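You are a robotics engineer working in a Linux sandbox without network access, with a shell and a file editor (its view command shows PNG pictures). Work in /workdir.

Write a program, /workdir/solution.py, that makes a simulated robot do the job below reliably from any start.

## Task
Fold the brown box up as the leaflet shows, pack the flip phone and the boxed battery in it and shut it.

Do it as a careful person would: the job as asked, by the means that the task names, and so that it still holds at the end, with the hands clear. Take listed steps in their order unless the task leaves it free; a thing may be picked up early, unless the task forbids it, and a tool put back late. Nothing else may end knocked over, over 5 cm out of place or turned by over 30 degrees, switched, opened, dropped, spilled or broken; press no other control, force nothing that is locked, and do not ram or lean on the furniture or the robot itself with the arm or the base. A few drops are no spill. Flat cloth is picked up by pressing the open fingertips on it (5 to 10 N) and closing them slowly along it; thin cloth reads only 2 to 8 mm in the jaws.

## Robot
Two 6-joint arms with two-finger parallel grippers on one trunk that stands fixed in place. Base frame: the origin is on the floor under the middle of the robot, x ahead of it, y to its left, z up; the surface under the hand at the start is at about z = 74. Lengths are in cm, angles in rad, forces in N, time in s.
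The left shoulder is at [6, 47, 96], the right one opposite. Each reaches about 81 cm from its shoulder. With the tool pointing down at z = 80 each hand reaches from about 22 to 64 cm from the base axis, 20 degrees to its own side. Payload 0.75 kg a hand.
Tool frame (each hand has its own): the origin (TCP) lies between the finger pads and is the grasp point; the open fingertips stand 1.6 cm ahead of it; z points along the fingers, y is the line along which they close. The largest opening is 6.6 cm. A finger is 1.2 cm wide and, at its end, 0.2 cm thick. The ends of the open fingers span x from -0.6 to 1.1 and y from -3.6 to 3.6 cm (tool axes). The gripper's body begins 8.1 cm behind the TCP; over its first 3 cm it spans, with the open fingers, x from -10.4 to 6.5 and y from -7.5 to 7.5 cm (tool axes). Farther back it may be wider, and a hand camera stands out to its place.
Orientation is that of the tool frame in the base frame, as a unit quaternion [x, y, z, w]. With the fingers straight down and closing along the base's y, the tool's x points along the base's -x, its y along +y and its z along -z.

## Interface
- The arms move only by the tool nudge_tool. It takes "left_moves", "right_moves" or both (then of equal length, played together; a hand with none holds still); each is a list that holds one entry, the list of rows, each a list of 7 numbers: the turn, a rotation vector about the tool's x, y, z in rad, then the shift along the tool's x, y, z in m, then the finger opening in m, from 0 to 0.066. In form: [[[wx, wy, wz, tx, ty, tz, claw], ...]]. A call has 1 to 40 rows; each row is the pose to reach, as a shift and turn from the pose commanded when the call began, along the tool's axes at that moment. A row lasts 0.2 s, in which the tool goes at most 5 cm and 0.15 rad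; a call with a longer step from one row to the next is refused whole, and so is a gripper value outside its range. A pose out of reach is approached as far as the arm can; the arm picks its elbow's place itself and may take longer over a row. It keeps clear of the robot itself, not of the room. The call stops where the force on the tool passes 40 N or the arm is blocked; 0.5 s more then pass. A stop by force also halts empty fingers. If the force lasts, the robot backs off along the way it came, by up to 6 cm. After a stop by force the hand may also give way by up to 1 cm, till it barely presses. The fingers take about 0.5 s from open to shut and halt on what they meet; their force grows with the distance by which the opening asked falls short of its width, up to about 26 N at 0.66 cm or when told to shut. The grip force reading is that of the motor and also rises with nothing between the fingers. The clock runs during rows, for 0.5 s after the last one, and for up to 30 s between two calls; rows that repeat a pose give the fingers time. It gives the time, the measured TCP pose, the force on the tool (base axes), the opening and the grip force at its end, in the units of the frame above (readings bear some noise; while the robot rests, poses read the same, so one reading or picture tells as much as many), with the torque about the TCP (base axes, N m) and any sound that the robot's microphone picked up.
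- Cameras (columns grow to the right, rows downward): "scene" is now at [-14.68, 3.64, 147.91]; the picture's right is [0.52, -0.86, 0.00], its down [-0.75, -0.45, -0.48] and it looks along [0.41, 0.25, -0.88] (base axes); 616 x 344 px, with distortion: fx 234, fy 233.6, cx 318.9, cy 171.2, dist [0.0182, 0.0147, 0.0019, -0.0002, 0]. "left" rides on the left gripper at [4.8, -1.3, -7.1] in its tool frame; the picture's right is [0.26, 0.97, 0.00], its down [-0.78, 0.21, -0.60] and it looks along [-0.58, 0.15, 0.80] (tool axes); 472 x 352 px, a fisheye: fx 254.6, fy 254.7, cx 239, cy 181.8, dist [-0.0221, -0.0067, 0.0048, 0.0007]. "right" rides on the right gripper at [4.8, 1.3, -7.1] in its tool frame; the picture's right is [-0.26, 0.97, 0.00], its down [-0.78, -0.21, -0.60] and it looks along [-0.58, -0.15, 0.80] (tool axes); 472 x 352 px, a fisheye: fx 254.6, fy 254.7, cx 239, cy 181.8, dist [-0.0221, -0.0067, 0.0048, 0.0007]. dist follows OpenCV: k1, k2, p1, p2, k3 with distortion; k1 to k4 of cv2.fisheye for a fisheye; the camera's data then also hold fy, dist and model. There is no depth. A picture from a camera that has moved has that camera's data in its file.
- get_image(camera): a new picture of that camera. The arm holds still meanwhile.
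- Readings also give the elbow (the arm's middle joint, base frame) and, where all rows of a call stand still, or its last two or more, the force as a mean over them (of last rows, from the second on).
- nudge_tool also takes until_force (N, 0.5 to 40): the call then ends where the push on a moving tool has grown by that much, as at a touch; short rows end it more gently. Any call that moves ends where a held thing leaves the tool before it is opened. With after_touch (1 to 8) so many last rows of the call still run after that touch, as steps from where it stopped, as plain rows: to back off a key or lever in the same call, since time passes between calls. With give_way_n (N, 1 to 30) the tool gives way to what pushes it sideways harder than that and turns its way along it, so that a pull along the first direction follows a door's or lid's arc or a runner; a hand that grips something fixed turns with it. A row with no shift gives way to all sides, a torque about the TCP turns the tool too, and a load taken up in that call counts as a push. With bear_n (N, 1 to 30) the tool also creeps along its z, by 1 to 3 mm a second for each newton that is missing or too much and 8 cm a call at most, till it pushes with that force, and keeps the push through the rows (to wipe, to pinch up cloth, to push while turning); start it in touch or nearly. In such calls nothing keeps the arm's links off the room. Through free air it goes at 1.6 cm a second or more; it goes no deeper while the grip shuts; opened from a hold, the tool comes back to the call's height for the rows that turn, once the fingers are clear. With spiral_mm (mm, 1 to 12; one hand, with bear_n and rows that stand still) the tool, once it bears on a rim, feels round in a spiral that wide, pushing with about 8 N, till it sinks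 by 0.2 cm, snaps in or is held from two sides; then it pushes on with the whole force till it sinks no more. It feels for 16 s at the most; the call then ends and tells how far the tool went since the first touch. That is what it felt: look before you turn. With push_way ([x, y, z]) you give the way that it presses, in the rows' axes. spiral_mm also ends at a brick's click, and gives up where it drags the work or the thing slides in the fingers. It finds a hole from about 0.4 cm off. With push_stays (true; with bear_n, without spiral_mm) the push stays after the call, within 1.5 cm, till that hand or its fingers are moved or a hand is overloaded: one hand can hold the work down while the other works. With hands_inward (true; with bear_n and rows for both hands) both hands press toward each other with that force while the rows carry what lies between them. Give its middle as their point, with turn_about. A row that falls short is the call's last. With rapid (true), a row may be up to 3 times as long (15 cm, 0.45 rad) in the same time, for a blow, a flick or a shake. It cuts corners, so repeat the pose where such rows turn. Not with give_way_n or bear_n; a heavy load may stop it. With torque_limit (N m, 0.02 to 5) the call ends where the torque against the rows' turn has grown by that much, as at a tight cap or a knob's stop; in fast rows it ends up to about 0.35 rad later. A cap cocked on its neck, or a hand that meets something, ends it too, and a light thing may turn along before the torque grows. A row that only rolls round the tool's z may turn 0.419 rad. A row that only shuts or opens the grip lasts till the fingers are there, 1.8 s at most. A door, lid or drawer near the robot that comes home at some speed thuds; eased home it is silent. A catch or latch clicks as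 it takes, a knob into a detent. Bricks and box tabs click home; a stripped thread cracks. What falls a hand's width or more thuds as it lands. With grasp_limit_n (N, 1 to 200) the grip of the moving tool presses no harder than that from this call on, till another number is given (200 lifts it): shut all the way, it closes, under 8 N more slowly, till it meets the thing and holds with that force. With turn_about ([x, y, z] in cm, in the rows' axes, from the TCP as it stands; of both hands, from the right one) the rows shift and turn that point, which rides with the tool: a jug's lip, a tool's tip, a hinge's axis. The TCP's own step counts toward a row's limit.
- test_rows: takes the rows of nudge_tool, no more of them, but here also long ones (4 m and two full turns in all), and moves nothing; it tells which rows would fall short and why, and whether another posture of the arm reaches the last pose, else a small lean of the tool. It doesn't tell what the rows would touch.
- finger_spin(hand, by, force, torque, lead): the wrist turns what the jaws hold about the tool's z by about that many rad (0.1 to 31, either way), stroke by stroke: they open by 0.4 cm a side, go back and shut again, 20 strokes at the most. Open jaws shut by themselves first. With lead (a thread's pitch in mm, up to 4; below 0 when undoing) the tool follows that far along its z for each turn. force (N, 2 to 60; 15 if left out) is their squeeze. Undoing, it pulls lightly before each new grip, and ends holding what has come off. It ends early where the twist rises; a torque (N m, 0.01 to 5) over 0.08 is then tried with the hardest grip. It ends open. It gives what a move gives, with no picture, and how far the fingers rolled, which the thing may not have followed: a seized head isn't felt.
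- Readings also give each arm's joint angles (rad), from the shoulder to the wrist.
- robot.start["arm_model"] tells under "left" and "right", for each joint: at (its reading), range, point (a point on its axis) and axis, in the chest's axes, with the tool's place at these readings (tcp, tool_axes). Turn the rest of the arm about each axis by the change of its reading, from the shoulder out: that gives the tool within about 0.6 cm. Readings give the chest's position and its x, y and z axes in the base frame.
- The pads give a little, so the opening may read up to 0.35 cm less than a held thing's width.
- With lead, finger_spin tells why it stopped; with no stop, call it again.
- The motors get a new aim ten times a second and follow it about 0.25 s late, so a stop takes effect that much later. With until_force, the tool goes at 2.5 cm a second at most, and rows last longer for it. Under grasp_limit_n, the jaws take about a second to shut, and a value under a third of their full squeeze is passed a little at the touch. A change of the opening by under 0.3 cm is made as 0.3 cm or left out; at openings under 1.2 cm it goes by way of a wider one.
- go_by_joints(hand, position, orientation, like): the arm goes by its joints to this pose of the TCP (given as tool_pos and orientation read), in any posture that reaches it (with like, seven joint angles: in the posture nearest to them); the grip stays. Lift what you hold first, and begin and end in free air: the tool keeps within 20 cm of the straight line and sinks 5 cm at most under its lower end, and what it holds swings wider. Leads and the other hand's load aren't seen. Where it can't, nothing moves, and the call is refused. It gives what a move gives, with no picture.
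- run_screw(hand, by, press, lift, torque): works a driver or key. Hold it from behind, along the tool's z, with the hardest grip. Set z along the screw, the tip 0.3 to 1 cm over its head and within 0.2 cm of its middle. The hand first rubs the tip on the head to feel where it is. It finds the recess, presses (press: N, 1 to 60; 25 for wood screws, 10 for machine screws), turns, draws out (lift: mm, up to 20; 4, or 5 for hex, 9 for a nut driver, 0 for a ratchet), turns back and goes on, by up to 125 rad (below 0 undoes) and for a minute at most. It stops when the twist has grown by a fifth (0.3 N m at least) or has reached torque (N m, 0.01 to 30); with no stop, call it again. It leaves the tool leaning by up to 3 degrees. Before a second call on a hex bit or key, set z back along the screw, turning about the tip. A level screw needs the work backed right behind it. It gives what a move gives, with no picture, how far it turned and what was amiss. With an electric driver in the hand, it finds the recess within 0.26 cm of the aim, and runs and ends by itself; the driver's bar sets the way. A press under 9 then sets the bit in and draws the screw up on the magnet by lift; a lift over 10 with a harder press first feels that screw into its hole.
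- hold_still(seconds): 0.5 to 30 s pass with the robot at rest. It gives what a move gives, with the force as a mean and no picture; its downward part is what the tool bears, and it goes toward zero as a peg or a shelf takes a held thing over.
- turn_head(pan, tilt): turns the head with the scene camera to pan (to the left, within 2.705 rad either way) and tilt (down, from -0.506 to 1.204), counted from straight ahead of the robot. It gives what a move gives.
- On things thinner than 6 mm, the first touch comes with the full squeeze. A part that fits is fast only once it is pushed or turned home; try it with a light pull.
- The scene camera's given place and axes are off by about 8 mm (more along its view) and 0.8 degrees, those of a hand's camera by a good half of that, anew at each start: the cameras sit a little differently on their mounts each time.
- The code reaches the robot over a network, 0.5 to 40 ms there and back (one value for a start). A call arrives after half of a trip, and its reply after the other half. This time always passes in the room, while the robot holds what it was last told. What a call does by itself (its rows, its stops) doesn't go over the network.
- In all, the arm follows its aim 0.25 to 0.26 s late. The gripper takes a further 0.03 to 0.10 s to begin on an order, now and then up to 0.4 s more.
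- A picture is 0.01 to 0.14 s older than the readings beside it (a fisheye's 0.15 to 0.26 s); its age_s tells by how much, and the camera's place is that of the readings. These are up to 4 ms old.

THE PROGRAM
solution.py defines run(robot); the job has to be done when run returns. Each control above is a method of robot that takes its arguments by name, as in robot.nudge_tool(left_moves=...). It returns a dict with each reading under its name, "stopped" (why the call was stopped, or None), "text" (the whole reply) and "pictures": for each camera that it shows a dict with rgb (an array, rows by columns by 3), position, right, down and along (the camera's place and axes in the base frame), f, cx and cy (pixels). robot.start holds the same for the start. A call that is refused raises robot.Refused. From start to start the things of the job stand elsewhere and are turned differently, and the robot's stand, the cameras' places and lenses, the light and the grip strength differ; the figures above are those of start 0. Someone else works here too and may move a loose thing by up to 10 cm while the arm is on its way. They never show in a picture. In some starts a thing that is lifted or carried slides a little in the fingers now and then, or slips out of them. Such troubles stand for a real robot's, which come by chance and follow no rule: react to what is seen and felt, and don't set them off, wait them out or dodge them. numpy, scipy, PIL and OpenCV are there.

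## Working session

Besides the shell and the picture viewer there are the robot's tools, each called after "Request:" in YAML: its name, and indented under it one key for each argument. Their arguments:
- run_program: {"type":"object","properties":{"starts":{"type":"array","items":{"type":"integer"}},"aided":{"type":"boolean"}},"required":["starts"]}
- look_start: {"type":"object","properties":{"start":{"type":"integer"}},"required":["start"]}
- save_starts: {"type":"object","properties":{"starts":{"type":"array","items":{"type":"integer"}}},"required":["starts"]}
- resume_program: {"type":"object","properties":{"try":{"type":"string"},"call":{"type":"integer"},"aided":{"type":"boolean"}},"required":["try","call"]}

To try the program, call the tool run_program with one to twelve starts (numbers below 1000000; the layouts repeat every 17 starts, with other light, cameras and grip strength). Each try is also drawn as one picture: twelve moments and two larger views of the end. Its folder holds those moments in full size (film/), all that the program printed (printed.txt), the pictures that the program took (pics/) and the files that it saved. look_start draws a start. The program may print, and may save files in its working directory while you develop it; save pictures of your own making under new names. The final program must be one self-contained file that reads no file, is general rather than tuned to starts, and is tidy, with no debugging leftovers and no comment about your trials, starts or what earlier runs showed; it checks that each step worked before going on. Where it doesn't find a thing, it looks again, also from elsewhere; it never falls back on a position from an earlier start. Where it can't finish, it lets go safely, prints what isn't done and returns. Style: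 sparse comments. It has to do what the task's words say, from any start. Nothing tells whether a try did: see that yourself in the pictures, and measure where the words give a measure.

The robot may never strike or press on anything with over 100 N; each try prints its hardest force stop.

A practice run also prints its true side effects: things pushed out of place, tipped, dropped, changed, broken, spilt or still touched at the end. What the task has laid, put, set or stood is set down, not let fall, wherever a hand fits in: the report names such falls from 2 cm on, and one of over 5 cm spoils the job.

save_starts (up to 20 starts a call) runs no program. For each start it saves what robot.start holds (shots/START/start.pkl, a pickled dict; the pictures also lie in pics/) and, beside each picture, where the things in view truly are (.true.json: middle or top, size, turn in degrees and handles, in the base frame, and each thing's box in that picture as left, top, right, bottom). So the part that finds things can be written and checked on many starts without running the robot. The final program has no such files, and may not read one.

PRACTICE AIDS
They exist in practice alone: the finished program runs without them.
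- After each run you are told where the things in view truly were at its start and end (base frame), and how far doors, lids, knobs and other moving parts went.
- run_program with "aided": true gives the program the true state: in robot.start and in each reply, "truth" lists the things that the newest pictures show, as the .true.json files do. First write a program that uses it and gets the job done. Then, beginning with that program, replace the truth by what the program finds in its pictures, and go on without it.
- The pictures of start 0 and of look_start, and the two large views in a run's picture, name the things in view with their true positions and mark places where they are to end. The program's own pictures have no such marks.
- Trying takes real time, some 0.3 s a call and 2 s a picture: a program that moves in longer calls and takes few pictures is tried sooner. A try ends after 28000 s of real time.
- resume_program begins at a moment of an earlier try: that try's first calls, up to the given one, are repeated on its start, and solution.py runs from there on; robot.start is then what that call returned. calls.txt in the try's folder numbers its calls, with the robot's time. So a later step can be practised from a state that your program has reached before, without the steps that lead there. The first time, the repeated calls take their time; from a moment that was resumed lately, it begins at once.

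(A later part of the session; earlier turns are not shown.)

Request:
run_program:
  starts: [2,4,7]
  aided: true

```text
start 2: the program ran to its end; ended at 779 s after 571 calls; force stops 2, the hardest at 48 N; side effects: none; picture: runs/042_start2/film.png
truly, at the start (base frame, cm): brown box middle [34.9, 9.5, 74.1], turned -78.0 degrees; flip phone middle [29.2, 36.7, 74.9], turned -63.0 degrees; brown box inside top [35.1, 9.5, 74.3], turned -78.0 degrees; boxed battery middle [47.9, -9.3, 74.8], turned 177.0 degrees; brown box right side middle [37.3, -1.6, 74.1], turned to 0.0 degrees (shut 90.0, open 0.0); brown box right front ear middle [29.5, -3.3, 74.1], turned to -0.0 degrees (shut 90.0, open 0.0); brown box right back ear middle [44.9, 0.1, 74.1], turned to 0.0 degrees (shut 90.0, open 0.0); brown box front wall middle [27.2, 7.8, 74.1], turned to -0.0 degrees (shut 90.0, open 0.0); brown box wall top middle [24.8, 7.3, 74.1], turned to -0.0 degrees (shut 90.0, open 0.0); brown box left lid wing middle [47.7, 22.8, 74.1], turned to 0.0 degrees (shut 90.0, open 0.0); brown box inner wall middle [22.4, 6.7, 74.1], turned to -0.0 degrees (shut 90.0, open 0.0); brown box left back ear middle [40.1, 22.2, 74.1], turned to 0.0 degrees (shut 90.0, open 0.0); brown box back wall middle [42.5, 11.1, 74.1], turned to -0.0 degrees (shut 90.0, open 0.0); brown box right lid wing middle [52.1, 2.7, 74.1], turned to 0.0 degrees (shut 90.0, open 0.0); brown box left side middle [32.5, 20.5, 74.1], turned to 0.0 degrees (shut 90.0, open 0.0); brown box lid middle [49.7, 12.7, 74.1], turned to -0.0 degrees (shut 90.0, open 0.0)
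truly, at the end (base frame, cm): brown box middle [40.1, 5.1, 74.2], turned 2.0 degrees; flip phone middle [39.1, 42.0, 74.9], turned -1.0 degrees; brown box inside top [40.1, 5.3, 74.3], turned 2.0 degrees; boxed battery middle [50.6, -14.0, 74.8], turned 179.0 degrees; brown box inner wall middle [40.3, -1.6, 78.9], turned to 56.2 degrees (shut 90.0, open 0.0); brown box wall top middle [40.4, -3.6, 77.6], turned to 50.9 degrees (shut 90.0, open 0.0); brown box front wall middle [40.3, -2.1, 75.7], turned to 45.3 degrees (shut 90.0, open 0.0); brown box left front ear middle [33.6, -0.5, 76.6], turned to 89.4 degrees (shut 90.0, open 0.0); brown box right front ear middle [47.0, 0.1, 76.7], turned to 92.2 degrees (shut 90.0, open 0.0); brown box left back ear middle [33.0, 10.2, 76.5], turned to 88.8 degrees (shut 90.0, open 0.0); brown box back wall middle [39.9, 12.9, 74.2], turned to -0.1 degrees (shut 90.0, open 0.0); brown box left side middle [30.7, 4.8, 76.3], turned to 83.9 degrees (shut 90.0, open 0.0); brown box right back ear middle [47.0, 10.6, 76.6], turned to 89.5 degrees (shut 90.0, open 0.0); brown box right side middle [49.6, 5.4, 76.3], turned to 82.0 degrees (shut 90.0, open 0.0); brown box lid middle [39.6, 20.2, 74.2], turned to 0.0 degrees (shut 90.0, open 0.0); brown box left lid wing middle [29.4, 20.1, 74.2], turned to 0.2 degrees (shut 90.0, open 0.0)
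truly, parts that move: brown box right side turns from 90 (shut) to 0 (open) degrees: 0 at the start, 0 to 137.7 on the way, 82 at the end; brown box right front ear turns from 90 (shut) to 0 (open) degrees: -0 at the start, -6.9 to 159.2 on the way, 92.2 at the end; brown box right back ear turns from 90 (shut) to 0 (open) degrees: 0 at the start, -6.8 to 156.9 on the way, 89.5 at the end; brown box front wall turns from 90 (shut) to 0 (open) degrees: -0 at the start, -0.1 to 91.6 on the way, 45.3 at the end; brown box wall top turns from 90 (shut) to 0 (open) degrees: -0 at the start, -0.1 to 89.8 on the way, 50.9 at the end; brown box left lid wing turns from 90 (shut) to 0 (open) degrees: 0 at the start, 0 to 0.3 on the way, 0.2 at the end; brown box inner wall turns from 90 (shut) to 0 (open) degrees: -0 at the start, -0 to 122.9 on the way, 56.2 at the end; brown box left back ear turns from 90 (shut) to 0 (open) degrees: 0 at the start, -23.8 to 155.8 on the way, 88.8 at the end

start 4: the program ran to its end; ended at 567 s after 390 calls; force stops 0; side effects: return box is still touched; picture: runs/042_start4/film.png
truly, at the start (base frame, cm): brown box middle [37.0, 12.4, 74.1], turned -102.0 degrees; flip phone middle [55.0, 41.3, 74.9], turned -96.0 degrees; brown box inside top [37.2, 12.4, 74.3], turned -102.0 degrees; boxed battery middle [54.9, -14.8, 74.8], turned 162.0 degrees; brown box left side middle [39.3, 23.5, 74.1], turned to 0.0 degrees (shut 90.0, open 0.0); brown box left front ear middle [31.4, 25.1, 74.1], turned to -0.0 degrees (shut 90.0, open 0.0); brown box left back ear middle [46.9, 21.9, 74.1], turned to 0.0 degrees (shut 90.0, open 0.0); brown box right front ear middle [26.9, 3.0, 74.1], turned to -0.0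 degrees (shut 90.0, open 0.0); brown box right side middle [34.7, 1.3, 74.1], turned to 0.0 degrees (shut 90.0, open 0.0); brown box left lid wing middle [54.1, 19.4, 74.1], turned to 0.0 degrees (shut 90.0, open 0.0); brown box right back ear middle [42.3, -0.2, 74.1], turned to 0.0 degrees (shut 90.0, open 0.0); brown box front wall middle [29.3, 14.0, 74.1], turned to -0.0 degrees (shut 90.0, open 0.0); brown box wall top middle [26.9, 14.5, 74.1], turned to -0.0 degrees (shut 90.0, open 0.0); brown box inner wall middle [24.5, 15.0, 74.1], turned to -0.0 degrees (shut 90.0, open 0.0); brown box back wall middle [44.7, 10.9, 74.1], turned to -0.0 degrees (shut 90.0, open 0.0); brown box right lid wing middle [50.0, -0.7, 74.1], turned to 0.0 degrees (shut 90.0, open 0.0)
truly, at the end (base frame, cm): brown box middle [36.0, 5.5, 74.1], turned -3.0 degrees; flip phone middle [39.1, 42.4, 74.9], turned 179.0 degrees; brown box inside top [36.0, 5.7, 74.3], turned -3.0 degrees; boxed battery middle [54.9, -14.8, 74.8], turned 162.0 degrees; brown box inner wall middle [35.5, -4.6, 77.2], turned to 6.1 degrees (shut 90.0, open 0.0); brown box back wall middle [36.4, 13.3, 74.1], turned to 0.2 degrees (shut 90.0, open 0.0); brown box wall top middle [35.5, -4.5, 74.7], turned to 79.3 degrees (shut 90.0, open 0.0); brown box left back ear middle [29.2, 11.1, 76.6], turned to 91.8 degrees (shut 90.0, open 0.0); brown box right back ear middle [43.3, 10.4, 76.6], turned to 90.0 degrees (shut 90.0, open 0.0); brown box front wall middle [35.6, -2.3, 74.3], turned to 3.2 degrees (shut 90.0, open 0.0); brown box left side middle [26.5, 6.0, 76.3], turned to 82.0 degrees (shut 90.0, open 0.0); brown box right side middle [45.4, 5.0, 76.3], turned to 81.6 degrees (shut 90.0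, open 0.0); brown box left front ear middle [29.0, 0.5, 76.7], turned to 89.6 degrees (shut 90.0, open 0.0); brown box right front ear middle [42.5, -0.1, 76.7], turned to 90.9 degrees (shut 90.0, open 0.0); brown box lid middle [36.8, 20.6, 74.2], turned to -0.0 degrees (shut 90.0, open 0.0); brown box left lid wing middle [26.5, 21.4, 74.2], turned to 0.1 degrees (shut 90.0, open 0.0)
truly, parts that move: brown box left side turns from 90 (shut) to 0 (open) degrees: 0 at the start, 0 to 145.7 on the way, 82 at the end; brown box left front ear turns from 90 (shut) to 0 (open) degrees: -0 at the start, -26.9 to 154.4 on the way, 89.6 at the end; brown box left back ear turns from 90 (shut) to 0 (open) degrees: 0 at the start, -26.9 to 158.6 on the way, 91.8 at the end; brown box right front ear turns from 90 (shut) to 0 (open) degrees: -0 at the start, -10.4 to 156.5 on the way, 90.9 at the end; brown box right side turns from 90 (shut) to 0 (open) degrees: 0 at the start, 0 to 139.3 on the way, 81.6 at the end; brown box left lid wing turns from 90 (shut) to 0 (open) degrees: 0 at the start, 0 to 0.2 on the way, 0.1 at the end; brown box right back ear turns from 90 (shut) to 0 (open) degrees: 0 at the start, -10.4 to 156.1 on the way, 90 at the end; brown box front wall turns from 90 (shut) to 0 (open) degrees: -0 at the start, -0.1 to 12.4 on the way, 3.2 at the end

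start 7: the program ran to its end; ended at 549 s after 395 calls; force stops 2, the hardest at 40 N; side effects: return box is still touched; return box roll is still touched; picture: runs/042_start7/film.png
truly, at the start (base frame, cm): brown box middle [31.3, 20.6, 74.1], turned -63.0 degrees; flip phone middle [31.4, 53.1, 74.9], turned 47.0 degrees; brown box inside top [31.5, 20.7, 74.3], turned -63.0 degrees; boxed battery middle [30.8, -14.8, 74.8], turned 161.0 degrees; brown box right front ear middle [29.3, 6.9, 74.1], turned to -0.0 degrees (shut 90.0, open 0.0); brown box right side middle [36.4, 10.5, 74.1], turned to 0.0 degrees (shut 90.0, open 0.0); brown box wall top middle [22.1, 15.9, 74.1], turned to -0.0 degrees (shut 90.0, open 0.0); brown box inner wall middle [19.9, 14.8, 74.1], turned to -0.0 degrees (shut 90.0, open 0.0); brown box front wall middle [24.3, 17.1, 74.1], turned to -0.0 degrees (shut 90.0, open 0.0); brown box right back ear middle [43.3, 14.0, 74.1], turned to 0.0 degrees (shut 90.0, open 0.0); brown box left back ear middle [33.1, 34.2, 74.1], turned to 0.0 degrees (shut 90.0, open 0.0); brown box left side middle [26.2, 30.7, 74.1], turned to 0.0 degrees (shut 90.0, open 0.0); brown box left lid wing middle [40.4, 36.7, 74.1], turned to 0.0 degrees (shut 90.0, open 0.0); brown box back wall middle [38.3, 24.1, 74.1], turned to -0.0 degrees (shut 90.0, open 0.0); brown box left front ear middle [19.0, 27.1, 74.1], turned to -0.0 degrees (shut 90.0, open 0.0); brown box right lid wing middle [49.7, 18.4, 74.1], turned to 0.0 degrees (shut 90.0, open 0.0)
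truly, at the end (base frame, cm): brown box middle [38.4, 3.6, 74.2], turned -1.0 degrees; flip phone middle [31.4, 53.1, 74.9], turned 47.0 degrees; brown box inside top [38.4, 3.8, 74.3], turned -1.0 degrees; boxed battery middle [51.0, -13.2, 74.8], turned -180.0 degrees; brown box inner wall middle [38.3, -5.1, 80.5], turned to 12.9 degrees (shut 90.0, open 0.0); brown box wall top middle [38.3, -4.5, 78.1], turned to 9.1 degrees (shut 90.0, open 0.0); brown box front wall middle [38.3, -3.2, 76.0], turned to 56.8 degrees (shut 90.0, open 0.0); brown box back wall middle [38.5, 11.4, 74.1], turned to 0.3 degrees (shut 90.0, open 0.0); brown box right back ear middle [45.5, 8.8, 76.6], turned to 91.1 degrees (shut 90.0, open 0.0); brown box left back ear middle [31.4, 9.0, 76.6], turned to 91.0 degrees (shut 90.0, open 0.0); brown box right front ear middle [45.1, -1.7, 76.7], turned to 92.2 degrees (shut 90.0, open 0.0); brown box left front ear middle [31.6, -1.5, 76.7], turned to 91.1 degrees (shut 90.0, open 0.0); brown box right side middle [47.9, 3.5, 76.3], turned to 81.6 degrees (shut 90.0, open 0.0); brown box left side middle [28.9, 3.8, 76.3], turned to 81.3 degrees (shut 90.0, open 0.0); brown box lid middle [38.6, 18.7, 74.2], turned to 0.0 degrees (shut 90.0, open 0.0); brown box right lid wing middle [48.9, 18.9, 74.2], turned to 0.3 degrees (shut 90.0, open 0.0)
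truly, parts that move: brown box right front ear turns from 90 (shut) to 0 (open) degrees: -0 at the start, -10 to 159.5 on the way, 92.2 at the end; brown box right side turns from 90 (shut) to 0 (open) degrees: 0 at the start, 0 to 139.1 on the way, 81.6 at the end; brown box wall top turns from 90 (shut) to 0 (open) degrees: -0 at the start, -0 to 21.6 on the way, 9.1 at the end; brown box inner wall turns from 90 (shut) to 0 (open) degrees: -0 at the start, -0 to 30.1 on the way, 12.9 at the end; brown box front wall turns from 90 (shut) to 0 (open) degrees: -0 at the start, -0.2 to 56.8 on the way, 56.8 at the end; brown box right back ear turns from 90 (shut) to 0 (open) degrees: 0 at the start, -10 to 157.4 on the way, 91.1 at the end; brown box left back ear turns from 90 (shut) to 0 (open) degrees: 0 at the start, -17.9 to 157.5 on the way, 91 at the end; brown box left side turns from 90 (shut) to 0 (open) degrees: 0 at the start, 0 to 142.4 on the way, 81.3 at the end
```

```bash
cd /workdir && ls && ls runs | tail -10 && wc -l src/*.py dev/*.py
```

```text
dev
pics
runs
shots
solution.py
src
start0
036_start2
037_start2
038_start2
039_start2
040_start2
040_start9
041_start2
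042_start2
042_start4
042_start7
   327 src/a_motion.py
   442 src/b_vision.py
    58 src/c_things.py
   835 src/d_job.py
     1 dev/_saved.py
   161 dev/base.py
   132 dev/base_old.py
    12 dev/build.py
    31 dev/cam.py
    15 dev/e10.py
    22 dev/e11.py
    29 dev/e12.py
     8 dev/e13.py
    11 dev/e14.py
     7 dev/e15.py
     5 dev/e16.py
    12 dev/e17.py
    11 dev/e18.py
    18 dev/e19.py
    23 dev/e2.py
    22 dev/e20.py
     8 dev/e21.py
    26 dev/e22.py
    13 dev/e23.py
     9 dev/e24.py
    28 dev/e3.py
    24 dev/e4.py
    24 dev/e5.py
    17 dev/e6.py
    18 dev/e7.py
    25 dev/e8.py
    10 dev/e9.py
    28 dev/fit1.py
    16 dev/fit2.py
    37 dev/fit3.py
    44 dev/flat.py
    14 dev/fr.py
    16 dev/fr2.py
    19 dev/g1.py
    12 dev/g2.py
     8 dev/g3.py
    49 dev/g4.py
    81 dev/geo0.py
   102 dev/hooks.py
    33 dev/kin.py
    14 dev/lib.py
    39 dev/looks.py
    80 dev/mock.py
    44 dev/mock_old.py
     3 dev/off.py
    53 dev/p1.py
   222 dev/p2.py
    11 dev/saved.py
    16 dev/sheet.py
    17 dev/t_cal.py
    38 dev/t_cal2.py
     9 dev/x2.py
    25 dev/x_pinch.py
  3414 total
```

```bash
cd /workdir && cat src/a_motion.py
```

```text
"""Fold the brown mailer box, pack the flip phone and the boxed battery, and shut it.

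Lengths are in cm and angles in degrees, except joint angles and rotation vectors.
The box frame has u toward the lid, v to the left of that and z up from the table.
"""
import re
from collections import namedtuple

import cv2
import numpy as np
from scipy.optimize import minimize
from scipy.spatial.transform import Rotation

TABLE = 74.0
UP = np.array([0.0, 0.0, 1.0])
ZERO = np.zeros(3)
rad = np.radians
norm = np.linalg.norm


class Trouble(Exception):
    """A step went wrong and may be tried again."""


class Failure(Exception):
    """The job cannot be finished."""


# ---------------------------------------------------------------- geometry

def sin(a):
    return np.sin(rad(a))


def cos(a):
    return np.cos(rad(a))


def wrap(a):
    return (a + 180) % 360 - 180


def unit(v):
    return np.asarray(v, float) / norm(v, axis=-1, keepdims=True)


def heading(a):
    return np.array([cos(a), sin(a), 0.0])


def rot(w):
    a = np.sqrt(w[0] * w[0] + w[1] * w[1] + w[2] * w[2])
    if a < 1e-12:
        return np.eye(3)
    K = np.array([[0, -w[2], w[1]], [w[2], 0, -w[0]], [-w[1], w[0], 0]]) / a
    return np.eye(3) + np.sin(a) * K + (1 - np.cos(a)) * K @ K


def turn(axis, degrees):
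    return rot(np.asarray(axis) * rad(degrees))


def rotvec(R):
    if np.trace(R) < 2.9:
        return Rotation.from_matrix(R).as_rotvec()
    return np.array([R[2, 1] - R[1, 2], R[0, 2] - R[2, 0], R[1, 0] - R[0, 1]]) * (9 - np.trace(R)) / 12


def ortho(R):
    u, _, vt = np.linalg.svd(R)
    return u @ vt


def frame(z, y):
    z = unit(z)
    y = unit(y - z * (y @ z))
    return np.column_stack([np.cross(y, z), y, z])


def slanted(way, elevation, roll=0):
    """Tool pointing along a level way and down by the elevation; at roll 0 the jaws are level."""
    return frame(way * cos(elevation) - UP * sin(elevation), np.cross(UP, way)) @ turn(UP, roll)


# ---------------------------------------------------------------- arms

JOINTS = [0, 1, 3, 4, 5, 6]
STIFFNESS = np.array([43, 265, 227, 10, 37, 10.4]) * 100
FRICTION = rad([0.25, 0.56, 0.52, 0.13, 0.15, 0.25])
OPEN = 6.6
TIP = np.array([0.25, 0.0, 1.6])

Aim = namedtuple('Aim', 'p R gap push tip')


def aim(p=None, R=None, gap=None, push=ZERO, tip=ZERO):
    """The tool point `tip` at p, pushing with a force; what is left out stays as it is."""
    return Aim(None if p is None else p - R @ tip, R, gap, np.asarray(push, float), tip)


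def fingertip(side, gap):
    return TIP + [0, side * gap / 2, 0]


def lowest(p, R, gap):
    return min((p + R @ fingertip(side, gap))[2] for side in (-1, 1)) - TABLE


class Chain:
    def __init__(self, start, side):
        model, chest = start['arm_model'][side], np.array(start['chest position'])
        self.at = np.array(model['at'])[JOINTS]
        self.range = np.array(model['range'])[JOINTS]
        self.points = np.array(model['point'])[JOINTS] + chest
        self.axes = unit(np.array(model['axis'])[JOINTS])
        self.tcp = np.array(model['tcp']) + chest
        self.R = ortho(np.array(model['tool_axes']).T)

    def forward(self, q):
        R, t = np.eye(3), ZERO
        points, axes = np.empty((6, 3)), np.empty((6, 3))
        for i in range(6):
            points[i], axes[i] = R @ self.points[i] + t, R @ self.axes[i]
            step = rot(axes[i] * (q[i] - self.at[i]))
            R, t = step @ R, step @ (t - points[i]) + points[i]
        return R @ self.tcp + t, R @ self.R, points, axes

    def pose(self, q):
        return self.forward(q)[:2]

    def torques(self, q, point, force):
        points, axes = self.forward(q)[2:]
        return np.cross(axes, point - points) @ force

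    def inverse(self, p, R, q, rounds=60):
        for _ in range(rounds):
            at, axes_at, points, axes = self.forward(q)
            error = np.r_[p - at, 20 * rotvec(R @ axes_at.T)]
            if norm(error) < 2e-3:
                break
            J = np.vstack([np.cross(axes, at - points).T, 20 * axes.T])
            step = np.linalg.solve(J.T @ J + 0.3 * np.eye(6), J.T @ error)
            q = np.clip(q + step * min(1, 0.3 / abs(step).max()), self.range[:, 0] + 0.03, self.range[:, 1] - 0.03)
        return q, norm(error)

    def posture(self, p, R, near):
        found = []
        for wrist in near[3:], (0, 1, 0), (0, 1, 2), (0, 1, -2), (1, 0.7, -2), (-1, 0.7, 2):
            q, error = self.inverse(p, R, np.r_[near[:3], wrist])
            if error < 0.02:
                found.append((abs(q - near).sum() + 3 * (abs(q[3]) > 1.9) + 3 * (q[4] < 0), q))
        return min(found, key=lambda f: f[0])[1] if found else None


class Hand:
    """Aims are true poses; the command lies beyond them by sag, friction, backlash and the wanted push."""

    def __init__(self, rig, side):
        self.rig, self.side, self.chain = rig, side, Chain(rig.reading, side)
        self.offset, self.backlash, self.sag, self.way = np.zeros((4, 6))
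        self.gap = float(np.clip(self.width(), 0, OPEN))
        self.sync()

    def width(self):
        return self.rig.reading[self.side + '_gripper_width']

    def read_pose(self):
        reading = self.rig.reading
        return (np.array(reading[self.side + '_tool_pos']),
                Rotation.from_quat(reading[self.side + '_orientation']).as_matrix())

    def read_joints(self):
        q = np.array(self.rig.reading[self.side + '_joint angles'])[JOINTS]
        return self.chain.inverse(*self.read_pose(), q, 3)[0]

    def joints(self):
        return self.read_joints() + self.offset - self.backlash * self.way

    def at(self, tip=ZERO):
        p, R = self.chain.pose(self.joints())
        return p + R @ tip

    def sync(self):
        self.command, self.q = self.read_pose(), self.joints()
        self.p, self.R = self.chain.pose(self.q)
        self.load, self.push, self.tip = np.zeros(6), ZERO, ZERO

    def calibrate(self, offset, backlash):
        self.q = self.q + offset - self.offset - (backlash - self.backlash) * self.way
        self.offset, self.backlash = offset, backlash
        self.p, self.R = self.chain.pose(self.q)

    def path(self, aims, **options):
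        self.rig.drive({self: aims}, **options)

    def shift(self, *steps, **options):
        self.path([aim(self.p + step, self.R) for step in steps], touch=True, **options)

    def settle(self):
        for _ in range(2):
            if norm(self.at() - self.p) < 0.15:
                break
            error = self.q - self.joints()
            large = abs(error) > rad(0.1)
            self.sag = self.sag + np.where(large & (error * self.way > 0), 0.6 * error, 0)
            self.way = np.where(large, np.sign(error), self.way)
            self.path([aim()])

    def travel(self, goal, height=6.5, **options):
        """Go through free air with the fingertips at least so high over the table."""
        if norm(self.p - goal.p) < 4 and norm(rotvec(self.R @ goal.R.T)) < 0.4:
            return self.path([goal], hold=1, **options)
        rise = height - lowest(self.p, self.R, self.gap)
        if rise > 0.3:
            self.shift(UP * rise, **options)
        above = max(0, height - lowest(goal.p, goal.R, goal.gap))
        end = self.chain.posture(goal.p + UP * above, goal.R, self.q)
        if end is None:
            raise Trouble(f'the {self.side} hand cannot reach {goal.p.round()}')
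        aims = []
        for q in np.linspace(self.q, end, int(abs(end - self.q).max() / 0.1) + 2)[1:]:
            p, R = self.chain.pose(q)
            aims.append(aim(p + UP * max(0, height - lowest(p, R, goal.gap)), R, goal.gap))
        self.path(aims, step=4.0, swing=0.135, hold=1, **options)
        if above:
            self.path([goal], hold=1, **options)


class Rig:
    def __init__(self, robot):
        self.robot, self.reading, self.clicks = robot, robot.start, 0
        self.left, self.right = Hand(self, 'left'), Hand(self, 'right')

    def call(self, name, **arguments):
        try:
            self.reading = getattr(self.robot, name)(**arguments)
        except self.robot.Refused as refusal:
            raise Trouble(f'{name} was refused: {refusal}')
        self.clicks += sum(line.count('click') for line in re.findall(r'heard:.*', self.reading['text']))

    def wait(self, seconds):
        self.call('hold_still', seconds=seconds)

    @staticmethod
    def interpolate(paths, step, swing):
        now = {hand: Aim(hand.p, hand.R, hand.gap, hand.push, hand.tip) for hand in paths}
        for k in range(max(map(len, paths.values()))):
            goal = {hand: Aim(*(old if new is None else new for new, old in zip(aims[min(k, len(aims) - 1)], now[hand])))
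                    for hand, aims in paths.items()}
            count = max(1, *(int(np.ceil(max(norm(goal[h].p - a.p) / step, norm(rotvec(a.R.T @ goal[h].R)) / swing,
                                             norm(goal[h].push - a.push) / 8 - 1) - 1e-6)) for h, a in now.items()))
            for f in np.arange(1, count + 1) / count:
                row = {}
                for hand, a in now.items():
                    b = goal[hand]
                    R, tip = a.R @ rot(rotvec(a.R.T @ b.R) * f), a.tip + (b.tip - a.tip) * f
                    point = (a.p + a.R @ a.tip) * (1 - f) + (b.p + b.R @ b.tip) * f
                    gap = a.gap + (b.gap - a.gap) * f
                    # narrow openings are asked for at once, as each change there goes by way of a wider one
                    gap = gap if gap > 1.3 else min(b.gap, 1.3)
                    row[hand] = Aim(point - R @ tip, R, gap, a.push + (b.push - a.push) * f, tip)
                yield row
            now = goal

    def plan(self, paths, step, swing):
        state = {hand: (hand.command, hand.q, hand.load, hand.way) for hand in paths}
        rows = []
        for aims in self.interpolate(paths, step, swing):
            before, count = dict(state), 1
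            for hand, a in aims.items():
                last, q0, load0, way = state[hand]
                q, error = hand.chain.inverse(a.p, a.R, q0)
                if error > 0.15:
                    raise Trouble(f'the {hand.side} hand cannot reach {a.p.round()}')
                load = hand.chain.torques(q, a.p + a.R @ a.tip, a.push) / STIFFNESS
                way = np.clip(way + (q + load - q0 - load0) / rad(0.12), -1, 1)
                p, R = hand.chain.pose(q - hand.offset + hand.sag + (FRICTION + hand.backlash) * way + load)
                state[hand] = (p, R), q, load, way
                count = max(count, int(norm(p - last[0]) / 4.9) + 1, int(norm(rotvec(last[1].T @ R)) / 0.147) + 1)
            for f in np.arange(1, count + 1) / count:
                rows.append({h: (self.between(before[h][0], state[h][0], f), aims[h], state[h][1:]) for h in aims})
        return rows

    @staticmethod
    def between(a, b, f):
        return a[0] + (b[0] - a[0]) * f, a[1] @ rot(rotvec(a[1].T @ b[1]) * f)

    def send(self, rows, options):
        moves = {}
        for hand in rows[0]:
            p0, R0 = hand.command
            moves[hand.side + '_moves'] = [[
                np.r_[rotvec(R0.T @ R), R0.T @ (p - p0) / 100, np.clip(a.gap, 0, OPEN) / 100].tolist()
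                for (p, R), a, _ in (row[hand] for row in rows)]]
        self.call('nudge_tool', **moves, **options)
        for hand, (command, a, state) in rows[-1].items():
            hand.command = command
            hand.p, hand.R, hand.gap, hand.push, hand.tip = a
            hand.q, hand.load, hand.way = state

    def drive(self, paths, step=3.0, swing=0.12, hold=0, touch=False, carry=False, **options):
        """Play the aims of one or both hands. Free moves also learn how far the joints sag."""
        before = {hand: hand.joints() for hand in paths}
        rows = self.plan(paths, step, swing)
        rows += [rows[-1]] * hold
        while rows:
            part, rows = rows[:40], rows[40:]
            self.send(part, options)
            why, text = self.reading['stopped'] or '', self.reading['text']
            if 'held thing left' in why and not carry:
                # a pinched flap that slides in the jaws is no reason to stop
                row = re.search(r'row (\d+)', text)
                rows = part[max(int(row[1]) - 2, 0) if row else -1:] + rows
                for hand in paths:
                    hand.command = hand.read_pose()
                rows.insert(0, {h: (self.between(h.command, r[0], 0.5), *r[1:]) for h, r in rows[0].items()})
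            elif why or 'out of reach' in text:
                for hand in paths:
                    hand.sync()
                raise Trouble(why or 'a pose was out of reach')
        for hand in paths:
            if not touch and not hand.push.any():
                q = hand.joints()
                moved = ((q - before[hand]) * hand.way > rad(0.2)) & (abs(hand.way) > 0.9)
                hand.sag = np.clip(hand.sag + np.where(moved, 0.5 * (hand.q - q), 0), -0.06, 0.06)
```

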